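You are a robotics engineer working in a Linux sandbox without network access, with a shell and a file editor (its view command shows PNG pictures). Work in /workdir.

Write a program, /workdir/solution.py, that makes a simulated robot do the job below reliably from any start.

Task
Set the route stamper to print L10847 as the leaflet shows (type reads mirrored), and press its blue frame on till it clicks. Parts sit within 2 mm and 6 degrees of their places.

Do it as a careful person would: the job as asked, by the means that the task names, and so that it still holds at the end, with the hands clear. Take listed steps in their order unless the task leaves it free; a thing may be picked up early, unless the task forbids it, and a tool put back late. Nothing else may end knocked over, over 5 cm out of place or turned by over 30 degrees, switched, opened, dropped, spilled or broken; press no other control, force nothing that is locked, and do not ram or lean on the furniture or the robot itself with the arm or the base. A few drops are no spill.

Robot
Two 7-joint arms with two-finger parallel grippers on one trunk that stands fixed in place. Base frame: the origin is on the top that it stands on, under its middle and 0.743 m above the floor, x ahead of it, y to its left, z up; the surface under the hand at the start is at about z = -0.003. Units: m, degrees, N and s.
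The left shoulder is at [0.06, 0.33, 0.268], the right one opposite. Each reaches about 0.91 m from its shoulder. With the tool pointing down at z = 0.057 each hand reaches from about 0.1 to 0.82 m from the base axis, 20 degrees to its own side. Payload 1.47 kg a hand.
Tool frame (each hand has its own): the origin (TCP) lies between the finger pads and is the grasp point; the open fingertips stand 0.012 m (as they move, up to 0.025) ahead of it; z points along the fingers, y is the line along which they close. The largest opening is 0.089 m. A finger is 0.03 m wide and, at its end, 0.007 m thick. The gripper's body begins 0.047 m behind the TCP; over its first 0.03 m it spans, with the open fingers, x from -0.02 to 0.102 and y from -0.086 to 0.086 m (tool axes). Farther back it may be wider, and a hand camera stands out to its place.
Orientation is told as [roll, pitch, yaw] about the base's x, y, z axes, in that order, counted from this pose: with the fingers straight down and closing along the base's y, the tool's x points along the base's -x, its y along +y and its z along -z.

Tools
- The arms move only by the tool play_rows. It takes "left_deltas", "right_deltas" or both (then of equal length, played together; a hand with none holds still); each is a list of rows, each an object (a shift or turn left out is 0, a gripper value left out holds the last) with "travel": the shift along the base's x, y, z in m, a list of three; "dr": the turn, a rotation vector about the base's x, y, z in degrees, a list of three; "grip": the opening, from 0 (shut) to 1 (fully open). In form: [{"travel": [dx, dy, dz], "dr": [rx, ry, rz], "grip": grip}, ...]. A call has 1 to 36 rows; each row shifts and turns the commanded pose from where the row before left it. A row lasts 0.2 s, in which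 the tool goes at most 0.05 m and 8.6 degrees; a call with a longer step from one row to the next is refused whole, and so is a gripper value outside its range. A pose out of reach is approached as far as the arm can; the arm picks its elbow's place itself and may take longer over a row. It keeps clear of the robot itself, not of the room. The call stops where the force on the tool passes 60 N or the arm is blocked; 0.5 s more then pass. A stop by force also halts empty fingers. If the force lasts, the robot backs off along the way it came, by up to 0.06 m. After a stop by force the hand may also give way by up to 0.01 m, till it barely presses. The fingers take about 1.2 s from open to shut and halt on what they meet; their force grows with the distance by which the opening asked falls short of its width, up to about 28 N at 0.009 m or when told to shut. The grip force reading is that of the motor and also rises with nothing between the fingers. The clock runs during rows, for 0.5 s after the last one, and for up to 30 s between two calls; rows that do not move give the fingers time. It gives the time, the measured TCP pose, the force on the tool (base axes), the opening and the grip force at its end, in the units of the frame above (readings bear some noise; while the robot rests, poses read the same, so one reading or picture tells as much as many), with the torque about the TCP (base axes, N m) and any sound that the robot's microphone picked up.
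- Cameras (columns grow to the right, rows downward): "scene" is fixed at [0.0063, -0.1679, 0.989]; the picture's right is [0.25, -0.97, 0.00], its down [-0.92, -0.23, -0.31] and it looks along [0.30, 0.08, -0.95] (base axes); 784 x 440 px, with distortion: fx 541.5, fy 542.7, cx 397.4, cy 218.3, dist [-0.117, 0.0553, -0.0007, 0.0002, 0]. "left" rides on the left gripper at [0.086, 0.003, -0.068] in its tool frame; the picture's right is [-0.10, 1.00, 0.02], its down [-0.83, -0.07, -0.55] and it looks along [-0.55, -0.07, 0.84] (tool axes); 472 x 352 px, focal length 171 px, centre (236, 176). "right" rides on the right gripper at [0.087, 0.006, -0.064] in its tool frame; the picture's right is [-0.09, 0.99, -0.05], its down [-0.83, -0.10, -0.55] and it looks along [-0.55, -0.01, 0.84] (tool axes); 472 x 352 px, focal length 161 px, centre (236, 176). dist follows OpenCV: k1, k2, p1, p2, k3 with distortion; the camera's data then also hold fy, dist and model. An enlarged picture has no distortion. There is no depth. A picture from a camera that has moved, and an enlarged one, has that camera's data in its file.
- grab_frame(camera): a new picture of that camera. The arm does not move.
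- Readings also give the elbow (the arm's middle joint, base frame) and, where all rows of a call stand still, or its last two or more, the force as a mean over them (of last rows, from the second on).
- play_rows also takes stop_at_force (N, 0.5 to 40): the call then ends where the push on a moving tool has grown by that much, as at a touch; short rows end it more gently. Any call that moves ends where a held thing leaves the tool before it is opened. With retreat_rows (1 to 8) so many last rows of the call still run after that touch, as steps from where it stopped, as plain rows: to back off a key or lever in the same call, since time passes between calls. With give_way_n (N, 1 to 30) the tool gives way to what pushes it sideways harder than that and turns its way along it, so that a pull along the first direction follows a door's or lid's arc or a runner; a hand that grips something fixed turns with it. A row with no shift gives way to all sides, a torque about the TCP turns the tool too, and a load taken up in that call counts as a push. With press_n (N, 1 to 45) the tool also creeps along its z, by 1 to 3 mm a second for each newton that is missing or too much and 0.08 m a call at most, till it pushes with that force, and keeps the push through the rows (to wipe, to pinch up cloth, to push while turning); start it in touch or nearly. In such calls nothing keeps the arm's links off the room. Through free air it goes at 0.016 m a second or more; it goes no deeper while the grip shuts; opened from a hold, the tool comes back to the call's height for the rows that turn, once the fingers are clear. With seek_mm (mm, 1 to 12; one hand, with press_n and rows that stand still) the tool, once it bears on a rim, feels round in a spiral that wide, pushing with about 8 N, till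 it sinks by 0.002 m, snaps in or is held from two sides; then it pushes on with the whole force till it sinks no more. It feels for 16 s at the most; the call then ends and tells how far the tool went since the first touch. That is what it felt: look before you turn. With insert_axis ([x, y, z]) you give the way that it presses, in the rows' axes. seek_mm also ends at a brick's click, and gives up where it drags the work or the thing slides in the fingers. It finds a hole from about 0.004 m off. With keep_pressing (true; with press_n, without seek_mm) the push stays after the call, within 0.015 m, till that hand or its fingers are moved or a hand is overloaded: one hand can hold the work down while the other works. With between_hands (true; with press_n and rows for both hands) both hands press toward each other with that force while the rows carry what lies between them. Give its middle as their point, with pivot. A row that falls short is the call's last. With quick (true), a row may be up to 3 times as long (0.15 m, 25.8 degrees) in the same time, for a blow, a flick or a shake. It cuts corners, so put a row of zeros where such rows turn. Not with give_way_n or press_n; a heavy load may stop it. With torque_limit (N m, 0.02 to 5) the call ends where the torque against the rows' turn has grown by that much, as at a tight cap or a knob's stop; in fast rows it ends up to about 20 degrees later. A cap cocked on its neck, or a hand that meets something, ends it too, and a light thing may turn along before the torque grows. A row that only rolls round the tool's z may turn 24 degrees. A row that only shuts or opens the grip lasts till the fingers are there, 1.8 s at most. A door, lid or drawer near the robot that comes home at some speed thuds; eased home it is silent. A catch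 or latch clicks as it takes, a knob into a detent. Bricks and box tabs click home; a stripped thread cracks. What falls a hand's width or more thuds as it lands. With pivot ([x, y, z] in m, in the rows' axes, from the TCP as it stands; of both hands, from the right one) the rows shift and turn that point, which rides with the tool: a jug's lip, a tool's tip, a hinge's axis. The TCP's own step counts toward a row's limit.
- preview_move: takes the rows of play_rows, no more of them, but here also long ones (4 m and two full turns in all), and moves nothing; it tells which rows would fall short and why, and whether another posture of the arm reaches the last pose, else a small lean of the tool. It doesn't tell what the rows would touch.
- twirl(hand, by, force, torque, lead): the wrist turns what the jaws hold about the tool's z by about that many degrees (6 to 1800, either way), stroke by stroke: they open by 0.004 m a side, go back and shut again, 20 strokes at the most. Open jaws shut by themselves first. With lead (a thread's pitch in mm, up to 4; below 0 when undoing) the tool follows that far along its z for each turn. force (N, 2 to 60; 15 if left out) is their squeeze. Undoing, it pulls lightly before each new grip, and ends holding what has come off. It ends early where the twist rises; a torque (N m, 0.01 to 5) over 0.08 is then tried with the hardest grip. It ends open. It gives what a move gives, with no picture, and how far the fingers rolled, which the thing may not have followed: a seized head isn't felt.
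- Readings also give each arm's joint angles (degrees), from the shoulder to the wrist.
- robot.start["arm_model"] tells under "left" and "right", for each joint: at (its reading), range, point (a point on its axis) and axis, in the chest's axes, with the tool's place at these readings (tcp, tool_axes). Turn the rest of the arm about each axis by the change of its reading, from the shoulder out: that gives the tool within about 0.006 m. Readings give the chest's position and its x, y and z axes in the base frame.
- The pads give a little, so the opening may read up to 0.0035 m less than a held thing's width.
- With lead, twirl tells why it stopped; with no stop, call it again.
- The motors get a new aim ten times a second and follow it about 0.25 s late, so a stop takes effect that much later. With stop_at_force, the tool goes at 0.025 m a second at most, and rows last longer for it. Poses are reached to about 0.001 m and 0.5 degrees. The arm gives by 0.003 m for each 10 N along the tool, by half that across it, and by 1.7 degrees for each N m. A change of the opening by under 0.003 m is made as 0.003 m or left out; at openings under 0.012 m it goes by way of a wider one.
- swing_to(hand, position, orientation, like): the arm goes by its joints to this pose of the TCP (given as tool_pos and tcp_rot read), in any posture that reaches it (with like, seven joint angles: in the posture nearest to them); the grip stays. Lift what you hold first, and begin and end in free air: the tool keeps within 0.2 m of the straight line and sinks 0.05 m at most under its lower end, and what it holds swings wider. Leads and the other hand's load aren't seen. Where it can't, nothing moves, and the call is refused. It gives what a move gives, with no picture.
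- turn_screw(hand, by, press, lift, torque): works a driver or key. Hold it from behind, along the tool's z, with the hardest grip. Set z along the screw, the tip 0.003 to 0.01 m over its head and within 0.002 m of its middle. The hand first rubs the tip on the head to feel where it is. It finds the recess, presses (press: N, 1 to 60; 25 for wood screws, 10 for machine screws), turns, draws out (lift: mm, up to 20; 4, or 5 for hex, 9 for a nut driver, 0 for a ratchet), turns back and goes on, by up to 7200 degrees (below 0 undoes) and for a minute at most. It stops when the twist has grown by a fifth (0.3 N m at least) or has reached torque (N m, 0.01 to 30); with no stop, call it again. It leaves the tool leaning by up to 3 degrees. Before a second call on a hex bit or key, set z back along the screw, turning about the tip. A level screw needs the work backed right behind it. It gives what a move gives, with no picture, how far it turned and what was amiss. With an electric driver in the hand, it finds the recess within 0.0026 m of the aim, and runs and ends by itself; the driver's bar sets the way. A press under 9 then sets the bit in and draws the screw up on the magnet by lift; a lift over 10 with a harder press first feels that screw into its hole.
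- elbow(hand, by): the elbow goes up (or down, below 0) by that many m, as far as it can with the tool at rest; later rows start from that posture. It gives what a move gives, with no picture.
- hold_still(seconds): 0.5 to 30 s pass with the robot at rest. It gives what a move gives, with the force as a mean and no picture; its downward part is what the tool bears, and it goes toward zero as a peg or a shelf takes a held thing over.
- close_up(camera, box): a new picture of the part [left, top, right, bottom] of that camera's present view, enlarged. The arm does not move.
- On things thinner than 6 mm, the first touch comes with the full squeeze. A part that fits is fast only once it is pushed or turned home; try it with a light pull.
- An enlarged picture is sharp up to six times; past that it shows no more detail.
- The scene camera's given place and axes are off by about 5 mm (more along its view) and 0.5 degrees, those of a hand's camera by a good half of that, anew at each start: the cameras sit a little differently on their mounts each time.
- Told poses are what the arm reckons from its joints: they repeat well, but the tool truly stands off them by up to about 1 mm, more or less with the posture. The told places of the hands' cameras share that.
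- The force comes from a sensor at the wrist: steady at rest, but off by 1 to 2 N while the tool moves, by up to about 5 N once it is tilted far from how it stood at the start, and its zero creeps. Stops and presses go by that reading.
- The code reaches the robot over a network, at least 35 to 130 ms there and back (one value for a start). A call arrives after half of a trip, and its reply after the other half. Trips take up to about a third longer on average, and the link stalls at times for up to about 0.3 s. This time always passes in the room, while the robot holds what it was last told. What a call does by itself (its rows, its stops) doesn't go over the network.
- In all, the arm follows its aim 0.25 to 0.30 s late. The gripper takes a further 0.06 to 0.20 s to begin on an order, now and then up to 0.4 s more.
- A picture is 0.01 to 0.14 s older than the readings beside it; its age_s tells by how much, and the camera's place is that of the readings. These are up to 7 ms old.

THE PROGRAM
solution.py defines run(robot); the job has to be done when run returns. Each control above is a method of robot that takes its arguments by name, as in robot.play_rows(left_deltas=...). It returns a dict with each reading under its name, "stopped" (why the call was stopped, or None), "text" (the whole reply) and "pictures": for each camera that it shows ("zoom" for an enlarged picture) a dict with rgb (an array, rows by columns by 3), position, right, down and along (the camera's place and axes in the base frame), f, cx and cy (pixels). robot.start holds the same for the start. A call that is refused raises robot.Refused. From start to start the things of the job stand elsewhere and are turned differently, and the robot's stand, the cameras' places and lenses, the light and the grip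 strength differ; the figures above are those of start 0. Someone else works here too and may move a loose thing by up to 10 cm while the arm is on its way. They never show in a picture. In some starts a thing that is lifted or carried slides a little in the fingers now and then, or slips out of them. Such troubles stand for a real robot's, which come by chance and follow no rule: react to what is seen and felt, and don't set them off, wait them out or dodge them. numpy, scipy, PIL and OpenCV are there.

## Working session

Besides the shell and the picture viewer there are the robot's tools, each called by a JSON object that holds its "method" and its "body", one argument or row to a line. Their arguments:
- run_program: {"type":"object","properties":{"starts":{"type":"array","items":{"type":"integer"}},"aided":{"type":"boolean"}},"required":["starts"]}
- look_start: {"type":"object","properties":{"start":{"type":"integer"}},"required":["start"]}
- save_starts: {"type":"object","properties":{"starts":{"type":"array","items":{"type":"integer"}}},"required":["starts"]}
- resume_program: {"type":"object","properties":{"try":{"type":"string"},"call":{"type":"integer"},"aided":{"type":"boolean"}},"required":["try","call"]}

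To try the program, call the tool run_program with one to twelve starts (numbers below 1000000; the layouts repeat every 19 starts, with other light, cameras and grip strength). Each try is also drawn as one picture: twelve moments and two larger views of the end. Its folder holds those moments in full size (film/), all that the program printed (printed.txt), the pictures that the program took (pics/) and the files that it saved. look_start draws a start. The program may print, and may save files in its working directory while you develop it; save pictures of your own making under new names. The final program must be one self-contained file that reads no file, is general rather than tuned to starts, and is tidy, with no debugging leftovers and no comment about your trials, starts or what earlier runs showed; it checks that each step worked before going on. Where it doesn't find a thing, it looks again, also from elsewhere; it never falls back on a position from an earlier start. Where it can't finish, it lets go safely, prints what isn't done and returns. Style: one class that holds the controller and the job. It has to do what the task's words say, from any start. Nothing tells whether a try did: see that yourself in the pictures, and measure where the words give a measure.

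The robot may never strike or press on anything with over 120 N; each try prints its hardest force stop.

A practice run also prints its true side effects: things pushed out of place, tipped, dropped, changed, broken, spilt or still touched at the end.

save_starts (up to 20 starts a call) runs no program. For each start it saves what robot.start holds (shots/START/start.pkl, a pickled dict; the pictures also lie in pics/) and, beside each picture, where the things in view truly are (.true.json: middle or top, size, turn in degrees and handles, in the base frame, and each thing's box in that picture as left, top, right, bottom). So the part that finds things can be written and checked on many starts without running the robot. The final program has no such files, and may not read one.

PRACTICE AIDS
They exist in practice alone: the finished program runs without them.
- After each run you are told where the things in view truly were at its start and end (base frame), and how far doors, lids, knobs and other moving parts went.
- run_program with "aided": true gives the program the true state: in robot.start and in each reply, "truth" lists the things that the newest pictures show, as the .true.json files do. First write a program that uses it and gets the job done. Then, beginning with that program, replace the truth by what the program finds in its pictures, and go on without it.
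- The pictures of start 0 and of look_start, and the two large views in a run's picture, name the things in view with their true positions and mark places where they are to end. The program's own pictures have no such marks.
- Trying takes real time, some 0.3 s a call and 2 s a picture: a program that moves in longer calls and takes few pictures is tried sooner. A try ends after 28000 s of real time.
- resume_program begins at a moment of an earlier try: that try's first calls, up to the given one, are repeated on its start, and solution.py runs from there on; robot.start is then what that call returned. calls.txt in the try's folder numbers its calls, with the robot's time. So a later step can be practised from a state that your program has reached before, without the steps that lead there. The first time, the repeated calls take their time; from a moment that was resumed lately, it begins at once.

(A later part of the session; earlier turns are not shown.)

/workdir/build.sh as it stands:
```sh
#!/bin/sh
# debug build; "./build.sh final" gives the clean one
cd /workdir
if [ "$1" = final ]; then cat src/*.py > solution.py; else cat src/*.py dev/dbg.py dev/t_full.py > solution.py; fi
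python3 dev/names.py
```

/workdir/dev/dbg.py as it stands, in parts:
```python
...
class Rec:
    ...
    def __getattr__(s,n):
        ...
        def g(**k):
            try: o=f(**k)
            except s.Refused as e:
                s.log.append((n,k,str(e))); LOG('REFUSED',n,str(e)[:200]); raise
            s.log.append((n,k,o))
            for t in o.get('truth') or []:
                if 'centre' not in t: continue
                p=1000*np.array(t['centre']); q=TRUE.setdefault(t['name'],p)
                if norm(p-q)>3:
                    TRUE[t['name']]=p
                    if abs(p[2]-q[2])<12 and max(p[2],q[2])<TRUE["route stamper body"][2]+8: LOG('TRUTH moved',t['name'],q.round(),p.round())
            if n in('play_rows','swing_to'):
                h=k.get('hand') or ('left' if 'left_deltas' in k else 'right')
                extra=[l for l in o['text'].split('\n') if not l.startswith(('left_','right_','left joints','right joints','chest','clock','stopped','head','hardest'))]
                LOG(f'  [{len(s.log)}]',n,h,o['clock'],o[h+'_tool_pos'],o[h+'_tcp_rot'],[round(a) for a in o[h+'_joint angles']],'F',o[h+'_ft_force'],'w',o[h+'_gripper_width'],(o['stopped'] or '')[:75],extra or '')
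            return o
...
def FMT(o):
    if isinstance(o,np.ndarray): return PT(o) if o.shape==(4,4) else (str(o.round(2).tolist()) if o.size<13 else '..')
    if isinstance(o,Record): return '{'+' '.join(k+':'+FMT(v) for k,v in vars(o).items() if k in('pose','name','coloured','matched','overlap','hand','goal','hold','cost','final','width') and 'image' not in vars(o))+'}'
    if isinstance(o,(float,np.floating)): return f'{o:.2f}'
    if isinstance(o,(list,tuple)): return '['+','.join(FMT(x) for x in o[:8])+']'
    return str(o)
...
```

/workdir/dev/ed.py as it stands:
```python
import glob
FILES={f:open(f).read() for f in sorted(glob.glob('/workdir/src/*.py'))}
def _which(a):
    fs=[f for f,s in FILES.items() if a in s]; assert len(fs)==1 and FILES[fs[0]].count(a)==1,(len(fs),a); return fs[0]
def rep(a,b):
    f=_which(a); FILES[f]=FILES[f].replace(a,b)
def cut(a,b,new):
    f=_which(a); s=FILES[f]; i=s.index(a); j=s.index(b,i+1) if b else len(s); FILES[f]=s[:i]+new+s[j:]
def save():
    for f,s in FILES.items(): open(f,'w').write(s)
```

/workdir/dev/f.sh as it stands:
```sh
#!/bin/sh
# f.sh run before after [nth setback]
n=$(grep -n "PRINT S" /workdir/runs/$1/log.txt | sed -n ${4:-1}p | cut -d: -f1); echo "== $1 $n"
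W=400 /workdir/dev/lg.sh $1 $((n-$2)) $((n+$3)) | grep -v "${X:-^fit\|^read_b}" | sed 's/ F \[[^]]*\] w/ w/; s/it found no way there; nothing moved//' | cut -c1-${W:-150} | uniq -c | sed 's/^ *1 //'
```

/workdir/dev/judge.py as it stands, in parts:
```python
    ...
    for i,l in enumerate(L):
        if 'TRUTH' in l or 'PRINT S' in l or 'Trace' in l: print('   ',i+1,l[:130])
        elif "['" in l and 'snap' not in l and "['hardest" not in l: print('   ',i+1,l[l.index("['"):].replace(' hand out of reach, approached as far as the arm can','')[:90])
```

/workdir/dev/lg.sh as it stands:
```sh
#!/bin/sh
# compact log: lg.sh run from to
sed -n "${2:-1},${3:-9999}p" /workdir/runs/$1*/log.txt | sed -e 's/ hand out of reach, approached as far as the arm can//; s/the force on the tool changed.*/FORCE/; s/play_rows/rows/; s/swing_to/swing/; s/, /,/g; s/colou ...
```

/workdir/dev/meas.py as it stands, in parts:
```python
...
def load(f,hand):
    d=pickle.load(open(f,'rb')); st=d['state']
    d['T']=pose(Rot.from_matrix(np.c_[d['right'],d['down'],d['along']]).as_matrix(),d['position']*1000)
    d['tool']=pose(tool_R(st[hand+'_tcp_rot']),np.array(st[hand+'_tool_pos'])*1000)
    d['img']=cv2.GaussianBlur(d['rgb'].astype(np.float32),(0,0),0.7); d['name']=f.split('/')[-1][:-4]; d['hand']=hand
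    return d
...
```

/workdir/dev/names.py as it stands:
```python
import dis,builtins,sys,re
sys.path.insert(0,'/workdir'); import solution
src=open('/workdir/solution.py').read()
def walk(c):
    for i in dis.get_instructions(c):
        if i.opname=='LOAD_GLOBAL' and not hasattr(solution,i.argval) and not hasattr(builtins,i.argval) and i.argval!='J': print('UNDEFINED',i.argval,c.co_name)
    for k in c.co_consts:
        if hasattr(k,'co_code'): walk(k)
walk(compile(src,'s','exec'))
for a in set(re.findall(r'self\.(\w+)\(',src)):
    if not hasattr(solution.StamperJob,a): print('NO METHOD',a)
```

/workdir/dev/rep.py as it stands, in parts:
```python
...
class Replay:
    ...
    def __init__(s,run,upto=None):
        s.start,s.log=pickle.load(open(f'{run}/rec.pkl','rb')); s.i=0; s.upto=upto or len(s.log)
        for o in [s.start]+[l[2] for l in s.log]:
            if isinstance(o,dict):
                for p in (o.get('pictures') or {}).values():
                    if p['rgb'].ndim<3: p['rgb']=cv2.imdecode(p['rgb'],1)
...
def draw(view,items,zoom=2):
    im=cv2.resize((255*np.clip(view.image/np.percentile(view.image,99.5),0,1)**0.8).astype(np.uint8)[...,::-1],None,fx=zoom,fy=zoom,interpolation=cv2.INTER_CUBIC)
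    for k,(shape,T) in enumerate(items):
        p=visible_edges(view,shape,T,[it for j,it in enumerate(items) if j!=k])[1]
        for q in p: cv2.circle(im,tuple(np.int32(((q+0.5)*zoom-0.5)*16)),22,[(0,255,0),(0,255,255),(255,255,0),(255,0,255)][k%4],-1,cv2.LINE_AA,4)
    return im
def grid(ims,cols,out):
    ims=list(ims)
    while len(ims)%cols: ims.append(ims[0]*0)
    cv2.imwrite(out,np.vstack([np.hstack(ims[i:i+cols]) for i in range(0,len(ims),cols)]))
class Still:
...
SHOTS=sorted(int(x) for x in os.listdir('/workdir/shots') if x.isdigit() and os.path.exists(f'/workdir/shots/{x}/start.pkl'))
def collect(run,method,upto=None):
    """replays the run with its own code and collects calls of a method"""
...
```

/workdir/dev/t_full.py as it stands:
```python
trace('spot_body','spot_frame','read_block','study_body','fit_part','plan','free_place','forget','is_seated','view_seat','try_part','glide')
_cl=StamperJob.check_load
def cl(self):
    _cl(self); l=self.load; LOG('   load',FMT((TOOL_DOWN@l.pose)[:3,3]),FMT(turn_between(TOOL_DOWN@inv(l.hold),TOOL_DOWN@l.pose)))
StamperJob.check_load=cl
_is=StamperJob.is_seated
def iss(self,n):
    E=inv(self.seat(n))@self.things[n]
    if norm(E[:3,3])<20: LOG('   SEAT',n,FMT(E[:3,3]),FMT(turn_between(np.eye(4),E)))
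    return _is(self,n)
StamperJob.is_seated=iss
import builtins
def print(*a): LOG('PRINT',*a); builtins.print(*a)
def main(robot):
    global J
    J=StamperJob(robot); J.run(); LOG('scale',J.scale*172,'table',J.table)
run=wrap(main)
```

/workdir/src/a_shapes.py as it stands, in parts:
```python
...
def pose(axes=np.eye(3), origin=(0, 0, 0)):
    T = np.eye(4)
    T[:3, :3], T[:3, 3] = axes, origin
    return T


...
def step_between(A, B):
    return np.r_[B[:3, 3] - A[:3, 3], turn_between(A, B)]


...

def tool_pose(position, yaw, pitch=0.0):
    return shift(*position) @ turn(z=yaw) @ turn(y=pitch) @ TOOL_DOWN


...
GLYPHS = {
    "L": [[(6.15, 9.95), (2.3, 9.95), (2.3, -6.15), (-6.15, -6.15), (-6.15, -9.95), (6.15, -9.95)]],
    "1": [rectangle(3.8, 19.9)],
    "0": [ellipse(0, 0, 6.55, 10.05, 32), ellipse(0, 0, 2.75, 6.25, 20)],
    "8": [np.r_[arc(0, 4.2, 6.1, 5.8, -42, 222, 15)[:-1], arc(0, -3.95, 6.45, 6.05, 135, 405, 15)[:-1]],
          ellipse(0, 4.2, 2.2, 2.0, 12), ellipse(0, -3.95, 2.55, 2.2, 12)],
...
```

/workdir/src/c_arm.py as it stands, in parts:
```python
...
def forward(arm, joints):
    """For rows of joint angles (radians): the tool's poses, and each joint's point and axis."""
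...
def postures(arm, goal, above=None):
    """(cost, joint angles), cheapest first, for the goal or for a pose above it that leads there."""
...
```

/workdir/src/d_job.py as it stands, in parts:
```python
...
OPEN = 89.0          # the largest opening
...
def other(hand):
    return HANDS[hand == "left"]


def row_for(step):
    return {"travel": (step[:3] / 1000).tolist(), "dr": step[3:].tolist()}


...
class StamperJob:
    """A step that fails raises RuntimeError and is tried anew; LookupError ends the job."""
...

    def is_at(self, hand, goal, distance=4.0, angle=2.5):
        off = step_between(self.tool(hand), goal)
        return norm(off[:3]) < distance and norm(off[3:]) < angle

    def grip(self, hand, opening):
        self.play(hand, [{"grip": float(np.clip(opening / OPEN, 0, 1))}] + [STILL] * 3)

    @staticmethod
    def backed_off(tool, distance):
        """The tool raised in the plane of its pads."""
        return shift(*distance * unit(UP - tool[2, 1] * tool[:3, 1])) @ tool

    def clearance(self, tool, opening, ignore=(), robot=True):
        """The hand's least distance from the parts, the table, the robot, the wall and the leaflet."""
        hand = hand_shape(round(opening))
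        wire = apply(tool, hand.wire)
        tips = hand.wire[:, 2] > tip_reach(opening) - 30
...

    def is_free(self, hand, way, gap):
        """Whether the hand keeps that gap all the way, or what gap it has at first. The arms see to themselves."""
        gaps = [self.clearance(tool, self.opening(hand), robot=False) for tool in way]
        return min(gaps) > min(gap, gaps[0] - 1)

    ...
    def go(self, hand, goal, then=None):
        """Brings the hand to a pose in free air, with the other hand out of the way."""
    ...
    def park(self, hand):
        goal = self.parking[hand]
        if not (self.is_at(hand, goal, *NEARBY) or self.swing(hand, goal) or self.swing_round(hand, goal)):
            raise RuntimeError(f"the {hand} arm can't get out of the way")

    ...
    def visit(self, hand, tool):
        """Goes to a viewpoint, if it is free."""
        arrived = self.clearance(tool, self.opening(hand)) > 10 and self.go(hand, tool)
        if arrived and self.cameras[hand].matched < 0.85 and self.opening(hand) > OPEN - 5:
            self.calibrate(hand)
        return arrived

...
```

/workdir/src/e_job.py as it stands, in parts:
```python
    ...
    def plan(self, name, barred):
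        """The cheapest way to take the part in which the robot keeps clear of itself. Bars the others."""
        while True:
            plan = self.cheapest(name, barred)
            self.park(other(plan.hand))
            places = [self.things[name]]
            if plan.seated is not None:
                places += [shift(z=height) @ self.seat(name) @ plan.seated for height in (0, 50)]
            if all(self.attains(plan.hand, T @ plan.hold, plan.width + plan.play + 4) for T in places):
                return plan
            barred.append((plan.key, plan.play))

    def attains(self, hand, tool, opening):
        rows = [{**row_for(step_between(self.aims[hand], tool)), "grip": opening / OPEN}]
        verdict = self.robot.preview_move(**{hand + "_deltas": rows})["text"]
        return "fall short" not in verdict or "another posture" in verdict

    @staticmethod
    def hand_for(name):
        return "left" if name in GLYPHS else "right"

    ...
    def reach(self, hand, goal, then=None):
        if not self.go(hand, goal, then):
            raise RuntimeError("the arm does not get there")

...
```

View /workdir/runs/029_start25/film.png

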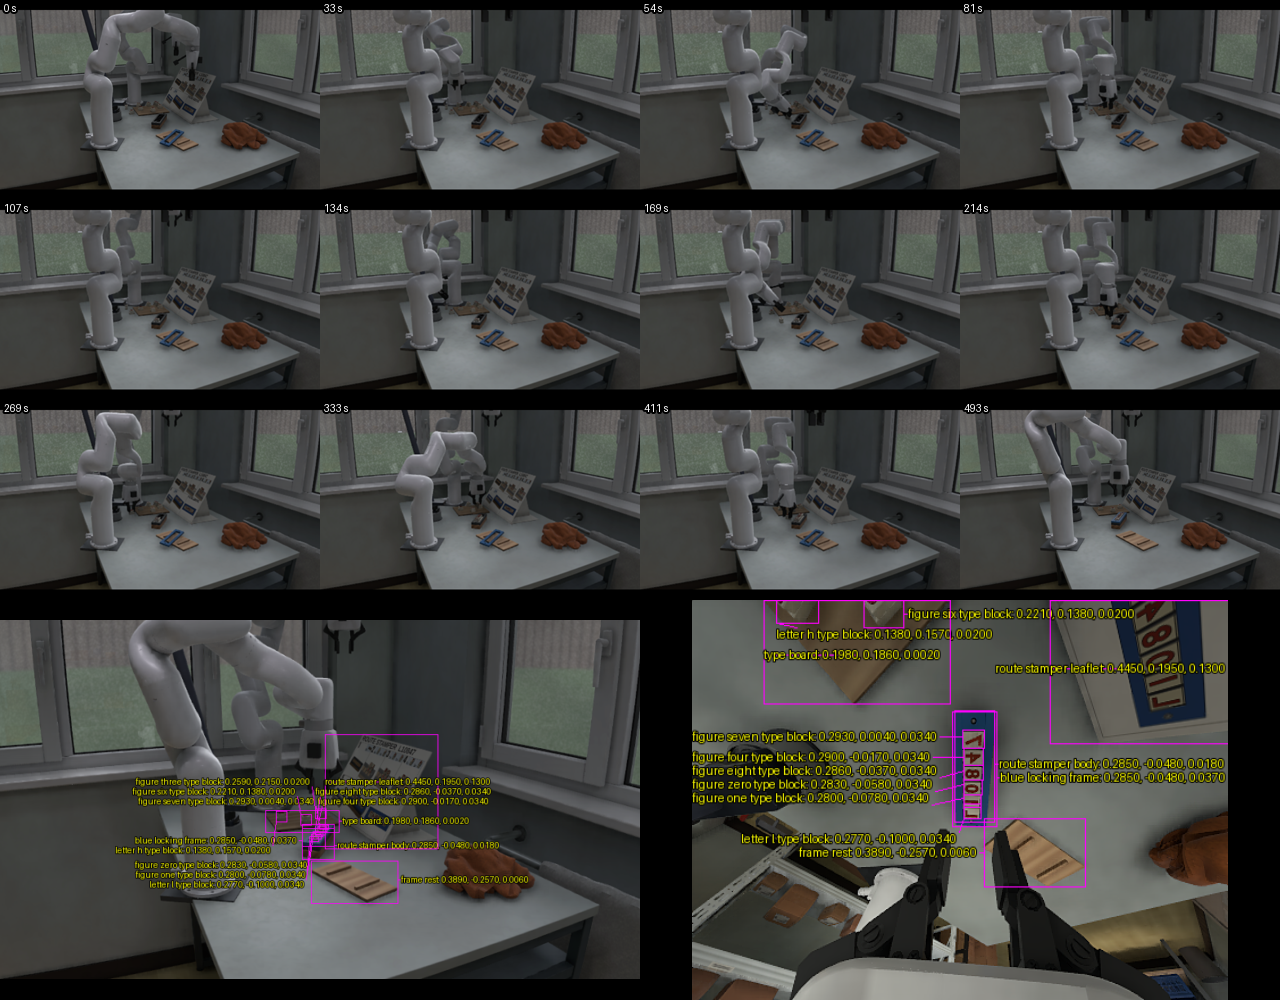

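```bash
cd /workdir && cat > /tmp/e.py <<'EOF'
exec(open('/workdir/dev/ed.py').read())
cut('''    def attains(self, hand, tool, opening):''','''    @staticmethod
    def hand_for''','')
rep('''    def is_free(self, hand, way, gap):''','''    def attains(self, hand, tool, opening):
        """Whether the arm can take that pose and keep clear of the robot, once the other arm is parked."""
        self.park(other(hand))
        rows = [{**row_for(step_between(self.aims[hand], tool)), "grip": min(1.0, opening / OPEN)}]
        verdict = self.robot.preview_move(**{hand + "_deltas": rows})["text"]
        return "fall short" not in verdict or "another posture" in verdict

    def is_free(self, hand, way, gap):''')
rep('''            self.park(other(plan.hand))
''','')
rep('''        """Goes to a viewpoint, if it is free."""
        arrived = self.clearance(tool, self.opening(hand)) > 10 and self.go(hand, tool)
        if arrived and self.cameras[hand].matched < 0.85 and self.opening(hand) > OPEN - 5:''','''        """Goes to a viewpoint, if it is free and easy to reach."""
        opening = self.opening(hand)
        arrived = (self.clearance(tool, opening) > 10 and any(cost < 5 for cost, _ in postures(self.arms[hand], tool))
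                   and self.attains(hand, tool, opening) and self.go(hand, tool))
        if arrived and self.cameras[hand].matched < 0.85 and opening > OPEN - 5:''')
save()
EOF
python3 /tmp/e.py; ./build.sh; python3 - <<'EOF'
import pickle,glob,collections,re
c=collections.Counter()
for d in glob.glob('/workdir/runs/02[5-9]*'):
    st,log=pickle.load(open(d+'/rec.pkl','rb'))
    for n,k,o in log:
        if n=='preview_move': c[re.sub(r'-?[0-9.]+','#',o['text'] if isinstance(o,dict) else 'REF '+o)[:330]]+=1
for t,n in c.most_common(12): print(n,repr(t))
EOF
```

```text
530 'every row is in reach'
134 'left hand would fall short: row # (row #: the arm would meet the other arm; short by # m and # degrees; no clear posture reaches the last pose from here; it does with the tool turned by [#, #, #] degrees about the base axes)'
69 "right hand would fall short: row # (row #: the arm would meet the robot's body; short by # m and # degrees; no clear posture reaches the last pose from here; it does with the tool turned by [#, #, #] degrees about the base axes)"
38 'right hand would fall short: row # (row #: the arm would meet the other arm; short by # m and # degrees; no clear posture reaches the last pose from here; it does with the tool turned by [#, #, #] degrees about the base axes)'
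18 "left hand would fall short: row # (row #: the arm would meet the robot's body; short by # m and # degrees; no clear posture reaches the last pose from here; it does with the tool turned by [#, #, #] degrees about the base axes)"
17 'left hand would fall short: row # (row #: the arm is stretched; short by # m and # degrees; no clear posture reaches the last pose from here; it does with the tool turned by [#, #, #] degrees about the base axes)'
12 'left hand would fall short: row # (row #: joint # at its end (# is at the shoulder); short by # m and # degrees; another posture of the arm reaches the last pose)'
11 "left hand would fall short: row # (row #: the arm would meet the robot's body; short by # m and # degrees; another posture of the arm reaches the last pose)"
10 'left hand would fall short: row # (row #: the arm would meet the other arm; short by # m and # degrees; no clear posture reaches the last pose from here)'
7 "right hand would fall short: row # (row #: the arm would meet the robot's body; short by # m and # degrees; another posture of the arm reaches the last pose)"
4 'left hand would fall short: row # (row #: the arm is stretched; short by # m and # degrees; no clear posture reaches the last pose from here)'
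1 'left hand would fall short: row # (row #: joint #, # at its end (# is at the shoulder); short by # m and # degrees; another posture of the arm reaches the last pose)'
```

{"method": "run_program", "body": {
  "starts": [100,101,102,103,104,105,106,107],
  "aided": true
}}

```text
start 100: the program ran to its end; ended at 396 s after 441 calls; force stops 0; side effects: none; picture: runs/030_start100/film.png
truly, at the start (base frame, m): route stamper body middle [0.288, -0.064, 0.014], turned -80.0 degrees; figure four type block middle [0.261, 0.236, 0.015], turned 163.0 degrees; figure zero type block middle [0.214, 0.104, 0.015], turned -110.0 degrees; figure seven type block middle [0.385, 0.082, 0.007], turned -69.0 degrees; figure one type block middle [0.346, 0.252, 0.015], turned -111.0 degrees; letter l type block middle [0.408, 0.281, 0.013], turned -140.0 degrees; figure eight type block middle [0.229, 0.049, 0.001], turned -122.0 degrees; blue locking frame middle [0.338, -0.284, 0.011], turned -112.0 degrees; route stamper leaflet middle [0.592, -0.051, 0.124], turned -82.0 degrees; figure three type block middle [0.387, 0.185, 0.015], turned -81.0 degrees; frame rest middle [0.344, -0.268, -0.001], turned -99.0 degrees; type board middle [0.311, 0.173, -0.004], turned -81.0 degrees; figure six type block middle [0.319, 0.122, 0.015], turned -84.0 degrees; letter h type block middle [0.236, 0.161, 0.015], turned -81.0 degrees
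truly, at the end (base frame, m): route stamper body middle [0.291, -0.064, 0.014], turned -80.0 degrees; figure four type block middle [0.284, -0.032, 0.03], turned -80.0 degrees; figure zero type block middle [0.292, -0.075, 0.03], turned 100.0 degrees; figure seven type block middle [0.281, -0.01, 0.03], turned -80.0 degrees; figure one type block middle [0.296, -0.097, 0.03], turned -80.0 degrees; letter l type block middle [0.3, -0.119, 0.03], turned -80.0 degrees; figure eight type block middle [0.288, -0.053, 0.03], turned -80.0 degrees; blue locking frame middle [0.291, -0.064, 0.034], turned -80.0 degrees; figure six type block middle [0.322, 0.121, 0.015], turned -83.0 degrees; frame rest middle [0.344, -0.268, -0.001], turned -99.0 degrees; letter h type block middle [0.238, 0.159, 0.015], turned -80.0 degrees; type board middle [0.313, 0.172, -0.004], turned -80.0 degrees; route stamper leaflet middle [0.592, -0.051, 0.124], turned -82.0 degrees; figure three type block middle [0.389, 0.185, 0.015], turned -80.0 degrees
Setback with block L: the arm does not get there.
Setback with block L: it is not where it was seen.
Setback with block 8: the arm does not get there.
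The stamper is set to print L10847 and its frame has clicked on.

start 101: the program ran to its end; ended at 478 s after 523 calls; force stops 0; side effects: pressed on wide window handle3 with the arm or base; picture: runs/030_start101/film.png
truly, at the start (base frame, m): route stamper body middle [0.285, -0.046, 0.018], turned 82.0 degrees; figure four type block middle [0.236, 0.263, 0.02], turned -59.0 degrees; figure zero type block middle [0.091, 0.099, 0.012], turned 127.0 degrees; figure seven type block middle [0.176, 0.254, 0.02], turned 54.0 degrees; figure one type block middle [0.031, 0.198, 0.012], turned 14.0 degrees; letter l type block middle [0.108, 0.236, 0.02], turned -86.0 degrees; figure eight type block middle [0.216, 0.31, 0.012], turned 63.0 degrees; blue locking frame middle [0.371, -0.258, 0.014], turned 66.0 degrees; route stamper leaflet middle [0.445, 0.195, 0.13], turned -62.0 degrees; figure six type block middle [0.221, 0.138, 0.02], turned -68.0 degrees; figure three type block middle [0.259, 0.215, 0.02], turned -65.0 degrees; type board middle [0.198, 0.186, 0.002], turned -65.0 degrees; letter h type block middle [0.138, 0.157, 0.02], turned -65.0 degrees; frame rest middle [0.389, -0.257, 0.006], turned -46.0 degrees
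truly, at the end (base frame, m): route stamper body middle [0.286, -0.047, 0.018], turned 81.0 degrees; figure four type block middle [0.29, -0.016, 0.034], turned -99.0 degrees; figure zero type block middle [0.284, -0.057, 0.034], turned 81.0 degrees; figure seven type block middle [0.293, 0.005, 0.034], turned -99.0 degrees; figure one type block middle [0.281, -0.078, 0.034], turned -99.0 degrees; letter l type block middle [0.278, -0.098, 0.034], turned -99.0 degrees; figure eight type block middle [0.287, -0.037, 0.034], turned -99.0 degrees; blue locking frame middle [0.286, -0.047, 0.037], turned 81.0 degrees; figure six type block middle [0.221, 0.138, 0.02], turned -68.0 degrees; frame rest middle [0.389, -0.257, 0.006], turned -46.0 degrees; letter h type block middle [0.138, 0.157, 0.02], turned -65.0 degrees; route stamper leaflet middle [0.445, 0.195, 0.13], turned -62.0 degrees; type board middle [0.198, 0.186, 0.002], turned -65.0 degrees; figure three type block middle [0.259, 0.215, 0.02], turned -65.0 degrees
The stamper is set to print L10847 and its frame has clicked on.

start 102: the program ran to its end; ended at 434 s after 419 calls; force stops 0; side effects: none; picture: runs/030_start102/film.png
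truly, at the start (base frame, m): route stamper body middle [0.249, -0.206, 0.021], turned 171.0 degrees; figure four type block middle [0.297, 0.145, 0.021], turned 95.0 degrees; figure zero type block middle [0.375, 0.088, 0.021], turned 175.0 degrees; figure seven type block middle [0.272, -0.046, 0.018], turned -23.0 degrees; figure one type block middle [0.398, 0.122, 0.021], turned 152.0 degrees; letter l type block middle [0.447, 0.073, 0.021], turned -10.0 degrees; figure eight type block middle [0.27, 0.019, 0.021], turned -64.0 degrees; blue locking frame middle [0.21, -0.401, 0.018], turned 83.0 degrees; route stamper leaflet middle [0.516, -0.252, 0.131], turned -105.0 degrees; figure three type block middle [0.426, 0.035, 0.021], turned -101.0 degrees; type board middle [0.352, 0.049, 0.002], turned -101.0 degrees; letter h type block middle [0.279, 0.063, 0.021], turned -101.0 degrees; figure six type block middle [0.342, -0.007, 0.021], turned -104.0 degrees; frame rest middle [0.195, -0.423, 0.006], turned -96.0 degrees
truly, at the end (base frame, m): route stamper body middle [0.25, -0.205, 0.021], turned 171.0 degrees; figure four type block middle [0.216, -0.2, 0.039], turned -9.0 degrees; figure zero type block middle [0.262, -0.207, 0.039], turned -9.0 degrees; figure seven type block middle [0.193, -0.196, 0.039], turned -9.0 degrees; figure one type block middle [0.285, -0.21, 0.039], turned -8.0 degrees; letter l type block middle [0.308, -0.214, 0.039], turned -9.0 degrees; figure eight type block middle [0.239, -0.203, 0.039], turned -9.0 degrees; blue locking frame middle [0.25, -0.205, 0.042], turned -9.0 degrees; figure six type block middle [0.342, -0.007, 0.021], turned -104.0 degrees; route stamper leaflet middle [0.516, -0.252, 0.131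], turned -105.0 degrees; frame rest middle [0.194, -0.423, 0.006], turned -96.0 degrees; letter h type block middle [0.279, 0.063, 0.021], turned -101.0 degrees; type board middle [0.352, 0.049, 0.002], turned -101.0 degrees; figure three type block middle [0.426, 0.035, 0.021], turned -101.0 degrees
Setback with block 7: it slipped out of the fingers.
Setback with the frame: it slipped out of the fingers.
Setback with the frame: it slipped out of the fingers.
The stamper is set to print L10847 and its frame has clicked on.

start 103: the program ran to its end; ended at 344 s after 327 calls; force stops 0; side effects: none; picture: runs/030_start103/film.png
truly, at the start (base frame, m): route stamper body middle [0.314, 0.039, 0.015], turned -68.0 degrees; figure four type block middle [0.26, 0.334, 0.016], turned 178.0 degrees; figure zero type block middle [0.304, 0.332, 0.016], turned 88.0 degrees; figure seven type block middle [0.3, 0.362, 0.016], turned 83.0 degrees; figure one type block middle [0.453, 0.224, 0.016], turned -18.0 degrees; letter l type block middle [0.23, 0.235, 0.008], turned -25.0 degrees; figure eight type block middle [0.376, 0.355, 0.016], turned -51.0 degrees; blue locking frame middle [0.216, -0.169, 0.013], turned -118.0 degrees; route stamper leaflet middle [0.573, 0.094, 0.124], turned -101.0 degrees; figure six type block middle [0.365, 0.241, 0.016], turned -93.0 degrees; figure three type block middle [0.44, 0.298, 0.016], turned -90.0 degrees; type board middle [0.365, 0.298, -0.004], turned -90.0 degrees; letter h type block middle [0.291, 0.298, 0.016], turned -90.0 degrees; frame rest middle [0.216, -0.169, 0.0], turned -118.0 degrees
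truly, at the end (base frame, m): route stamper body middle [0.315, 0.04, 0.015], turned -68.0 degrees; figure four type block middle [0.302, 0.073, 0.033], turned -68.0 degrees; figure zero type block middle [0.32, 0.029, 0.033], turned -68.0 degrees; figure seven type block middle [0.293, 0.094, 0.033], turned -68.0 degrees; figure one type block middle [0.328, 0.007, 0.033], turned 112.0 degrees; letter l type block middle [0.337, -0.015, 0.033], turned -68.0 degrees; figure eight type block middle [0.311, 0.051, 0.033], turned -68.0 degrees; blue locking frame middle [0.315, 0.04, 0.037], turned -68.0 degrees; figure six type block middle [0.365, 0.241, 0.016], turned -93.0 degrees; route stamper leaflet middle [0.573, 0.094, 0.124], turned -101.0 degrees; frame rest middle [0.216, -0.169, 0.0], turned -118.0 degrees; letter h type block middle [0.291, 0.298, 0.016], turned -90.0 degrees; type board middle [0.365, 0.298, -0.004], turned -90.0 degrees; figure three type block middle [0.44, 0.298, 0.016], turned -90.0 degrees
Setback with block 1: it is not where it was seen.
The stamper is set to print L10847 and its frame has clicked on.

start 104: the program ran to its end; ended at 314 s after 322 calls; force stops 0; side effects: none; picture: runs/030_start104/film.png
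truly, at the start (base frame, m): route stamper body middle [0.289, -0.097, 0.021], turned -89.0 degrees; figure four type block middle [0.253, 0.16, 0.022], turned -47.0 degrees; figure zero type block middle [0.32, 0.039, 0.022], turned -93.0 degrees; figure seven type block middle [0.176, 0.208, 0.014], turned -90.0 degrees; figure one type block middle [0.334, 0.178, 0.022], turned -75.0 degrees; letter l type block middle [0.389, 0.074, 0.022], turned -8.0 degrees; figure eight type block middle [0.206, 0.019, 0.022], turned 112.0 degrees; blue locking frame middle [0.366, -0.32, 0.019], turned -62.0 degrees; route stamper leaflet middle [0.558, -0.014, 0.132], turned -78.0 degrees; figure three type block middle [0.367, 0.131, 0.022], turned -79.0 degrees; figure six type block middle [0.305, 0.063, 0.022], turned -82.0 degrees; type board middle [0.295, 0.116, 0.003], turned -79.0 degrees; frame rest middle [0.354, -0.325, 0.007], turned -96.0 degrees; letter h type block middle [0.223, 0.102, 0.022], turned -79.0 degrees; small orange t-shirt middle [0.702, -0.405, 0.029], its own corners (two of the hem, then the upper outer ends) [[0.656, -0.401, 0.001], [0.675, -0.407, 0.001], [0.761, -0.36, 0.0], [0.618, -0.409, 0.0]], the middle of its top edge [0.717, -0.335, 0.004], 22% lying open
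truly, at the end (base frame, m): route stamper body middle [0.289, -0.097, 0.021], turned -89.0 degrees; figure four type block middle [0.288, -0.064, 0.038], turned -89.0 degrees; figure zero type block middle [0.289, -0.108, 0.038], turned 91.0 degrees; figure seven type block middle [0.288, -0.043, 0.038], turned -89.0 degrees; figure one type block middle [0.29, -0.13, 0.038], turned 91.0 degrees; letter l type block middle [0.29, -0.152, 0.038], turned -89.0 degrees; figure eight type block middle [0.289, -0.087, 0.038], turned -90.0 degrees; blue locking frame middle [0.289, -0.097, 0.041], turned 91.0 degrees; figure six type block middle [0.305, 0.063, 0.022], turned -82.0 degrees; letter h type block middle [0.223, 0.102, 0.022], turned -79.0 degrees; type board middle [0.295, 0.116, 0.003], turned -79.0 degrees; figure three type block middle [0.367, 0.131, 0.022], turned -79.0 degrees; route stamper leaflet middle [0.558, -0.014, 0.132], turned -78.0 degrees; frame rest middle [0.354, -0.325, 0.007], turned -96.0 degrees
The stamper is set to print L10847 and its frame has clicked on.

start 105: the program ran to its end; ended at 282 s after 279 calls; force stops 0; side effects: none; picture: runs/030_start105/film.png
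truly, at the start (base frame, m): route stamper body middle [0.305, -0.079, 0.019], turned 93.0 degrees; figure four type block middle [0.337, 0.13, 0.019], turned 65.0 degrees; figure zero type block middle [0.378, 0.22, 0.019], turned 22.0 degrees; figure seven type block middle [0.243, 0.048, 0.011], turned 27.0 degrees; figure one type block middle [0.293, 0.1, 0.019], turned -71.0 degrees; letter l type block middle [0.336, 0.211, 0.019], turned 27.0 degrees; figure eight type block middle [0.424, 0.037, 0.011], turned 89.0 degrees; blue locking frame middle [0.356, -0.36, 0.018], turned -83.0 degrees; figure three type block middle [0.415, 0.154, 0.019], turned -83.0 degrees; route stamper leaflet middle [0.615, -0.027, 0.129], turned -76.0 degrees; figure six type block middle [0.356, 0.091, 0.019], turned -86.0 degrees; type board middle [0.349, 0.146, 0.0], turned -83.0 degrees; letter h type block middle [0.282, 0.137, 0.019], turned -83.0 degrees; frame rest middle [0.356, -0.36, 0.004], turned -83.0 degrees
truly, at the end (base frame, m): route stamper body middle [0.305, -0.078, 0.019], turned 93.0 degrees; figure four type block middle [0.303, -0.044, 0.035], turned -87.0 degrees; figure zero type block middle [0.306, -0.089, 0.035], turned 93.0 degrees; figure seven type block middle [0.301, -0.022, 0.035], turned -87.0 degrees; figure one type block middle [0.306, -0.111, 0.035], turned 93.0 degrees; letter l type block middle [0.308, -0.134, 0.035], turned -87.0 degrees; figure eight type block middle [0.305, -0.067, 0.035], turned -87.0 degrees; blue locking frame middle [0.305, -0.078, 0.039], turned 93.0 degrees; figure six type block middle [0.356, 0.091, 0.019], turned -86.0 degrees; letter h type block middle [0.282, 0.137, 0.019], turned -83.0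 degrees; type board middle [0.349, 0.146, 0.0], turned -83.0 degrees; figure three type block middle [0.415, 0.154, 0.019], turned -83.0 degrees; route stamper leaflet middle [0.615, -0.027, 0.129], turned -76.0 degrees; frame rest middle [0.356, -0.36, 0.004], turned -83.0 degrees
The stamper is set to print L10847 and its frame has clicked on.

start 106: the program ran to its end; ended at 152 s after 214 calls; force stops 0; side effects: none; picture: runs/030_start106/film.png
truly, at the start (base frame, m): route stamper body middle [0.356, -0.125, 0.024], turned 42.0 degrees; figure four type block middle [0.242, 0.137, 0.024], turned -164.0 degrees; figure zero type block middle [0.342, 0.13, 0.024], turned -160.0 degrees; figure seven type block middle [0.373, 0.156, 0.024], turned 19.0 degrees; figure one type block middle [0.458, 0.058, 0.024], turned -16.0 degrees; letter l type block middle [0.261, 0.186, 0.024], turned 25.0 degrees; figure eight type block middle [0.46, 0.24, 0.01], turned -112.0 degrees; blue locking frame middle [0.337, -0.354, 0.021], turned -99.0 degrees; figure three type block middle [0.42, 0.122, 0.024], turned -88.0 degrees; figure six type block middle [0.349, 0.066, 0.024], turned -91.0 degrees; type board middle [0.348, 0.12, 0.004], turned -88.0 degrees; letter h type block middle [0.275, 0.118, 0.024], turned -88.0 degrees; route stamper leaflet middle [0.589, -0.048, 0.132], turned -89.0 degrees; frame rest middle [0.337, -0.354, 0.008], turned -99.0 degrees
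truly, at the end (base frame, m): route stamper body middle [0.356, -0.126, 0.024], turned 42.0 degrees; figure four type block middle [0.242, 0.137, 0.024], turned -164.0 degrees; figure zero type block middle [0.347, -0.134, 0.041], turned -138.0 degrees; figure seven type block middle [0.373, 0.156, 0.024], turned 19.0 degrees; figure one type block middle [0.33, -0.15, 0.041], turned -138.0 degrees; letter l type block middle [0.312, -0.166, 0.041], turned -138.0 degrees; figure eight type block middle [0.46, 0.24, 0.01], turned -112.0 degrees; blue locking frame middle [0.337, -0.354, 0.021], turned -99.0 degrees; frame rest middle [0.337, -0.354, 0.008], turned -99.0 degrees; figure six type block middle [0.349, 0.066, 0.024], turned -91.0 degrees; letter h type block middle [0.275, 0.118, 0.024], turned -88.0 degrees; route stamper leaflet middle [0.589, -0.048, 0.132], turned -89.0 degrees; type board middle [0.348, 0.12, 0.004], turned -88.0 degrees
Stopped: block 8 is not to be found. Not set: block 8, block 4, block 7, the frame.

start 107: the program ran to its end; ended at 289 s after 326 calls; force stops 0; side effects: none; picture: runs/030_start107/film.png
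truly, at the start (base frame, m): route stamper body middle [0.286, -0.088, 0.021], turned 2.0 degrees; figure four type block middle [0.286, 0.034, 0.022], turned 160.0 degrees; figure zero type block middle [0.249, -0.007, 0.018], turned -6.0 degrees; figure seven type block middle [0.356, 0.089, 0.022], turned 85.0 degrees; figure one type block middle [0.325, 0.146, 0.022], turned -20.0 degrees; letter l type block middle [0.433, 0.16, 0.022], turned -66.0 degrees; figure eight type block middle [0.27, 0.145, 0.022], turned 91.0 degrees; blue locking frame middle [0.245, -0.386, 0.019], turned -108.0 degrees; route stamper leaflet middle [0.557, -0.137, 0.13], turned -97.0 degrees; figure three type block middle [0.407, 0.088, 0.022], turned -93.0 degrees; type board middle [0.334, 0.091, 0.002], turned -93.0 degrees; letter h type block middle [0.26, 0.095, 0.022], turned -93.0 degrees; figure six type block middle [0.331, 0.038, 0.022], turned -96.0 degrees; frame rest middle [0.245, -0.386, 0.006], turned -108.0 degrees
truly, at the end (base frame, m): route stamper body middle [0.286, -0.087, 0.021], turned 2.0 degrees; figure four type block middle [0.321, -0.086, 0.038], turned -178.0 degrees; figure zero type block middle [0.274, -0.087, 0.038], turned 2.0 degrees; figure seven type block middle [0.344, -0.085, 0.038], turned -178.0 degrees; figure one type block middle [0.251, -0.088, 0.038], turned 2.0 degrees; letter l type block middle [0.228, -0.089, 0.038], turned -178.0 degrees; figure eight type block middle [0.298, -0.087, 0.038], turned -178.0 degrees; blue locking frame middle [0.286, -0.087, 0.042], turned 2.0 degrees; figure six type block middle [0.331, 0.038, 0.022], turned -96.0 degrees; letter h type block middle [0.26, 0.095, 0.022], turned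 -93.0 degrees; type board middle [0.334, 0.091, 0.002], turned -93.0 degrees; figure three type block middle [0.407, 0.088, 0.022], turned -93.0 degrees; route stamper leaflet middle [0.557, -0.137, 0.13], turned -97.0 degrees; frame rest middle [0.245, -0.386, 0.006], turned -108.0 degrees
Setback with block 4: it is not where it was seen.
The stamper is set to print L10847 and its frame has clicked on.
```

```bash
cd /workdir && python3 dev/judge.py 030 | grep -v "TRUTH moved.*\[.* 1[0-9]\.\]$" | cut -c1-120; grep -n "leant\|hardest" runs/030_start101/log.txt | head -3 | cut -c1-260; grep -c . runs/030_start101/log.txt
```

```text
030_start100 441 calls; refused 12 stops 3 elbow y 0.44 -0.3491 maxF 44.8
    24 PRINT Setback with block L: the arm does not get there.
    52 TRUTH moved letter l type block [390. -10.  17.] [390.  -9.   7.]
    75 TRUTH moved letter l type block [390.  -9.   7.] [347. -76.   7.]
    83 PRINT Setback with block L: it is not where it was seen.
    286 PRINT Setback with block 8: the arm does not get there.
    292 TRUTH moved figure eight type block [180. -40.  19.] [180. -40.   9.]
    294 TRUTH moved figure eight type block [180. -40.   9.] [174. -43.   7.]
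030_start101 523 calls; refused 2 stops 2 elbow y 0.5788 -0.3491 maxF 17.9
    110 ['the left upper arm leant on something, up to 46 N', 'stops so far: 1']
    111 ['the left upper arm leant on something, up to 43 N', 'stops so far: 2']
    113 ['the left upper arm leant on something, up to 300 N', 'stops so far: 3']
    114 ['stops so far: 3']
    116 ['stops so far: 3']
    117 ['stops so far: 3']
    121 ['stops so far: 3']
    123 ['stops so far: 3']
    124 ['stops so far: 3']
    135 ['stops so far: 3']
    136 ['stops so far: 3']
    137 ['stops so far: 3']
    143 ['stops so far: 3']
    144 ['stops so far: 3']
    146 ['stops so far: 3']
    147 ['stops so far: 3']
    148 ['stops so far: 3']
    149 ['stops so far: 3']
    150 ['stops so far: 3']
    152 ['stops so far: 3']
    153 ['stops so far: 3']
    154 ['stops so far: 3']
    157 ['stops so far: 3']
    158 ['stops so far: 3']
    163 ['stops so far: 3']
    164 ['stops so far: 3']
    166 ['stops so far: 3']
    167 ['stops so far: 3']
    169 ['stops so far: 3']
    170 ['stops so far: 3']
    173 ['stops so far: 3']
    174 ['stops so far: 3']
    184 ['stops so far: 3']
    185 ['stops so far: 3']
    186 ['stops so far: 3']
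    192 ['stops so far: 3']
    193 ['stops so far: 3']
    194 ['stops so far: 3']
    201 ['stops so far: 3']
    207 ['stops so far: 3']
    208 ['stops so far: 3']
    209 ['stops so far: 3']
    210 ['stops so far: 3']
    219 ['stops so far: 3']
    220 ['stops so far: 3']
    221 ['stops so far: 3']
    225 ['stops so far: 3']
    226 ['stops so far: 3']
    229 ['stops so far: 3']
    231 ['stops so far: 3']
    235 ['stops so far: 3']
    237 ['stops so far: 3']
    238 ['stops so far: 3']
    239 ['stops so far: 3']
    249 ['stops so far: 3']
    250 ['stops so far: 3']
    251 ['stops so far: 3']
    257 ['stops so far: 3']
    258 ['stops so far: 3']
    259 ['stops so far: 3']
    266 ['stops so far: 3']
    272 ['stops so far: 3']
    273 ['stops so far: 3']
    274 ['stops so far: 3']
    275 ['stops so far: 3']
    284 ['stops so far: 3']
    285 ['stops so far: 3']
    286 ['stops so far: 3']
    289 ['stops so far: 3']
    291 ['stops so far: 3']
    292 ['stops so far: 3']
    307 ['stops so far: 3']
    308 ['stops so far: 3']
    309 ['stops so far: 3']
    315 ['stops so far: 3']
    316 ['stops so far: 3']
    317 ['stops so far: 3']
    324 ['stops so far: 3']
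    330 ['stops so far: 3']
    331 ['stops so far: 3']
    332 ['stops so far: 3']
    333 ['stops so far: 3']
    343 ['stops so far: 3']
    344 ['stops so far: 3']
    345 ['stops so far: 3']
    355 ['stops so far: 3']
    356 ['stops so far: 3']
    357 ['stops so far: 3']
    363 ['stops so far: 3']
    364 ['stops so far: 3']
    365 ['stops so far: 3']
    372 ['stops so far: 3']
    378 ['stops so far: 3']
    379 ['stops so far: 3']
    380 ['stops so far: 3']
    381 ['stops so far: 3']
    391 ['stops so far: 3']
    392 ['stops so far: 3']
    393 ['stops so far: 3']
    403 ['stops so far: 3']
    404 ['stops so far: 3']
    405 ['stops so far: 3']
    411 ['stops so far: 3']
    412 ['stops so far: 3']
    414 ['stops so far: 3']
    416 ['stops so far: 3']
    418 ['stops so far: 3']
    419 ['stops so far: 3']
    420 ['stops so far: 3']
    423 ['stops so far: 3']
    424 ['stops so far: 3']
    425 ['stops so far: 3']
    428 ['stops so far: 3']
    429 ['stops so far: 3']
    439 ['stops so far: 3']
    440 ['stops so far: 3']
    441 ['stops so far: 3']
    447 ['stops so far: 3']
    448 ['stops so far: 3']
    449 ['stops so far: 3']
    456 ['stops so far: 3']
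    462 ['stops so far: 3']
    463 ['stops so far: 3']
    464 ['stops so far: 3']
    465 ['stops so far: 3']
    474 ['stops so far: 3']
    475 ['stops so far: 3']
    476 ['stops so far: 3']
    477 ['stops so far: 3']
    521 ['stops so far: 3']
    522 ['stops so far: 3']
    530 ['stops so far: 3']
    531 ['stops so far: 3']
    539 ['stops so far: 3']
    540 ['stops so far: 3']
    541 ['stops so far: 3']
    547 ['stops so far: 3']
    548 ['stops so far: 3']
    549 ['stops so far: 3']
    551 ['stops so far: 3']
    557 ['stops so far: 3']
    558 ['stops so far: 3']
    559 ['stops so far: 3']
    560 ['stops so far: 3']
    568 ['stops so far: 3']
    569 ['stops so far: 3']
    570 ['stops so far: 3']
    571 ['stops so far: 3']
    572 ['stops so far: 3']
    573 ['stops so far: 3']
    575 ['stops so far: 3']
    576 ['stops so far: 3']
    579 ['stops so far: 3']
030_start102 419 calls; refused 0 stops 4 elbow y 0.3571 -0.3359 maxF 13.9
    342 PRINT Setback with block 7: it slipped out of the fingers.
    479 PRINT Setback with the frame: it slipped out of the fingers.
    510 PRINT Setback with the frame: it slipped out of the fingers.
030_start103 327 calls; refused 0 stops 3 elbow y 0.3509 -0.3681 maxF 34.4
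    83 PRINT Setback with block 1: it is not where it was seen.
    265 TRUTH moved figure four type block [210.  19.  18.] [210.  19.   8.]
030_start104 322 calls; refused 0 stops 2 elbow y 0.3618 -0.3929 maxF 9.4
030_start105 279 calls; refused 0 stops 1 elbow y 0.4312 -0.3661 maxF 14.4
030_start106 214 calls; refused 0 stops 0 elbow y 0.457 -0.3352 maxF 0.5
    177 PRINT Stopped: block 8 is not to be found. Not set: block 8, block 4, block 7, the frame.
030_start107 326 calls; refused 0 stops 2 elbow y 0.46 -0.4561 maxF 9.9
    260 TRUTH moved figure four type block [286.  34.  22.] [244.  42.  22.]
    268 PRINT Setback with block 4: it is not where it was seen.
110:  [115] swing_to left 98.8 [0.1489, 0.1831, 0.2497] [-3.9, -13.4, -163.1] [39, -57, 4, 154, 12, 93, 57] F [0.2, 0.1, 0.4] w 0.0311 stopped (left hand): the arm was blocked (upper arm on something outside);  ['the left upper arm leant on something, up to 46
111:  [116] swing_to left 100.7 [0.153, 0.1813, 0.2526] [-3.0, -13.5, -164.3] [44, -56, 0, 154, 10, 92, 58] F [0.3, 0.0, 0.9] w 0.0311 stopped (left hand): the arm was blocked; the commanded pose is now the mea ['the left upper arm leant on something, up to 43
113:  [118] swing_to left 103.2 [0.1475, 0.1854, 0.249] [-2.8, -16.2, -167.4] [42, -56, 0, 154, 11, 93, 53] F [0.5, 0.2, 0.6] w 0.0311 stopped (left hand): the arm was blocked (upper arm on something outside);  ['the left upper arm leant on something, up to 30
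580
```

```bash
cd /workdir && X=zzz dev/f.sh 030_start106 26 0 | cut -c1-110;  cat > /tmp/t1.py <<'EOF'
exec(open('/workdir/dev/rep.py').read())
cs=collect('030_start106','read_lying',240)
ims=[]
for c in cs:
    v,b=c.a[:2]; print(c.i,b.point.round(),v.pose[:3,3].round(), b.area,[n for n in GLYPHS if n not in c.things],FMT(c.out))
    im=draw(v,[],1); cv2.circle(im,tuple(np.int32(b.centre)),4,(0,255,0),1); ims.append(cv2.resize(im,None,fx=.7,fy=.7))
if ims: grid(ims[:8],4,'/tmp/a.png')
pickle.dump([(c.a[0].__dict__,c.a[1].__dict__,c.job.table,c.job.scale) for c in cs],open('/tmp/l106.pkl','wb'))
EOF
python3 /tmp/t1.py
```

```text
== 030_start106 177
 load [3.68,0.03,-41.2] [-0.0,0.0,0.0]
fit body -> {(355.3,-125.6,39.3) yaw -137.8 tilt 0.0 c:1.00 m:0.94}
view_seat -> True
 [131] rows left 105.6 [0.3492,-0.1314,0.0842] [-0.1,0.0,-137.6] [47,25,12,110,-7,46,105] w 0.0264 
 [132] rows left 108.2 [0.3493,-0.1313,0.0668] [-0.1,0.0,-137.6] [47,27,11,110,-7,44,105] w 0.0264 
 [133] rows left 109.8 [0.3493,-0.1313,0.0668] [-0.1,0.0,-137.6] [47,27,11,110,-7,44,105] w 0.0343 
 [134] rows left 110.8 [0.3493,-0.131,0.0916] [-0.1,0.0,-137.6] [47,24,12,109,-6,47,105] w 0.0343 
fit 0 -> {(346.1,-134.2,24.9) yaw -137.6 tilt 0.0 c:0.89 m:0.74}
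fit 0 -> {(345.7,-134.3,24.7) yaw -137.9 tilt 0.5 c:0.89 m:0.73}
fit 0 -> {(345.8,-134.3,24.7) yaw -137.8 tilt 0.5 c:0.89 m:0.74}
fit 0 -> {(345.8,-134.3,24.7) yaw -137.9 tilt 0.5 c:0.89 m:0.74}
fit 0 -> {(346.1,-134.2,24.9) yaw -137.6 tilt 0.0 c:0.89 m:0.74}
 SEAT 0 [0.79,0.12,-0.46] [-0.0,-0.0,0.2]
is_seated 0 -> True
try_part 0 -> True
 [137] rows left 112.2 [0.3499,-0.1308,0.1494] [0.0,0.0,-137.6] [47,19,12,106,-5,55,104] w 0.0343 
 [138] swing left 117.5 [0.3153,0.1439,0.2745] [0.0,8.0,31.6] [6,-31,20,135,17,79,-129] w 0.0343 
 [145] swing left 121.6 [0.3765,0.0841,0.2574] [0.0,-17.0,141.5] [32,0,6,110,0,87,0] w 0.0343 
 [152] swing left 126.1 [0.2097,0.1647,0.2569] [0.1,-17.0,-18.5] [32,-74,18,163,12,74,-161] w 0.0343 
 [159] swing left 128.0 [0.2059,0.192,0.2745] [-0.1,8.2,22.8] [7,-58,18,149,20,94,-141] w 0.0343 
 [166] swing left 131.4 [0.3163,-0.0911,0.2751] [0.1,8.0,9.7] [47,6,9,102,6,76,-116] w 0.0343 
 [174] swing left 137.6 [0.3566,-0.0154,0.2575] [0.3,-17.0,-130.3] [37,-5,4,119,19,66,83] w 0.0343 
 [181] swing left 139.9 [0.3676,-0.2353,0.2569] [-0.2,-16.9,-139.0] [53,34,3,68,16,77,94] w 0.0343 
 [189] swing left 143.4 [0.2574,0.1244,0.2574] [0.0,-17.1,132.8] [23,-24,20,132,6,88,-8] w 0.0343 
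 [197] swing left 147.7 [0.2253,-0.0326,0.2574] [0.1,-16.7,-40.4] [49,-27,19,142,1,49,-155] w 0.0343 
 [204] swing left 150.6 [0.2354,-0.2317,0.2575] [0.1,-16.9,-49.2] [72,11,3,104,-10,51,-149] w 0.0343 
PRINT Stopped: block 8 is not to be found. Not set: block 8,block 4,block 7,the frame.
```

```bash
cd /workdir && sed -i "s/'stopped','head','hardest')/'stopped','head','hardest','stops so')/" dev/dbg.py && sed -i "s/and \"\['hardest\" not in l/and \"['hardest\" not in l and \"['stops\" not in l/; s/if 'TRUTH' in l or/if 'TRUTH' in l and not any(k in l for k in N) or/" dev/judge.py && cat > /tmp/t1.py <<'EOF'
exec(open('/workdir/dev/rep.py').read())
j=StamperJob(Still(6)); print(forward(j.arms['left'],np.radians([[39,-57,4,154,12,93,57],[44,-56,0,154,10,92,58]]))[1][:,2:4].round().tolist())
ims=[]
xs,ys=np.meshgrid(np.arange(900,-400,-4.),np.arange(1000,-500,-4.),indexing='ij')
for n in SHOTS:
    p=Still(n).start['pictures']['scene']
    if p['position'][2]<.7 or n>18: continue
    R=np.c_[p['right'],p['down'],p['along']]; P=(np.dstack([xs,ys,0*xs])/1000-p['position'])@R
    u=P[...,:2]/P[...,2:]; r2=(u**2).sum(-1,keepdims=True); d=p.get('dist') or [0,0]; u=u*(1+d[0]*r2+d[1]*r2**2)
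    im=cv2.remap(np.array(p['rgb'])[...,::-1].copy(),np.float32(u[...,0]*p['f']+p['cx']),np.float32(u[...,1]*p['f']+p['cy']),1)
    im=np.uint8(np.clip(im*(110/np.median(im[im>0])),0,255))
    for y in (330,500,600,700): cv2.line(im,(int((1000-y)/4),0),(int((1000-y)/4),400),(0,255,0) if y==500 else (0,160,255),1)
    for x in (0,400): cv2.line(im,(0,int((900-x)/4)),(400,int((900-x)/4)),(0,160,255),1)
    cv2.putText(im,str(n),(5,22),0,.8,(0,255,255),2); ims.append(im)
grid(ims,4,'/tmp/a.png'); print(len(ims))
EOF
python3 /tmp/t1.py
```

```text
[[[-131.0, 485.0, 428.0], [-111.0, 464.0, 471.0]], [[-115.0, 499.0, 432.0], [-94.0, 478.0, 475.0]]]Traceback (most recent call last):
  File "/tmp/t1.py", line 9, in <module>
    u=P[...,:2]/P[...,2:]; r2=(u**2).sum(-1,keepdims=True); d=p.get('dist') or [0,0]; u=u*(1+d[0]*r2+d[1]*r2**2)
                                                              ^^^^^^^^^^^^^^^^^^^^^^
ValueError: The truth value of an array with more than one element is ambiguous. Use a.any() or a.all()
```

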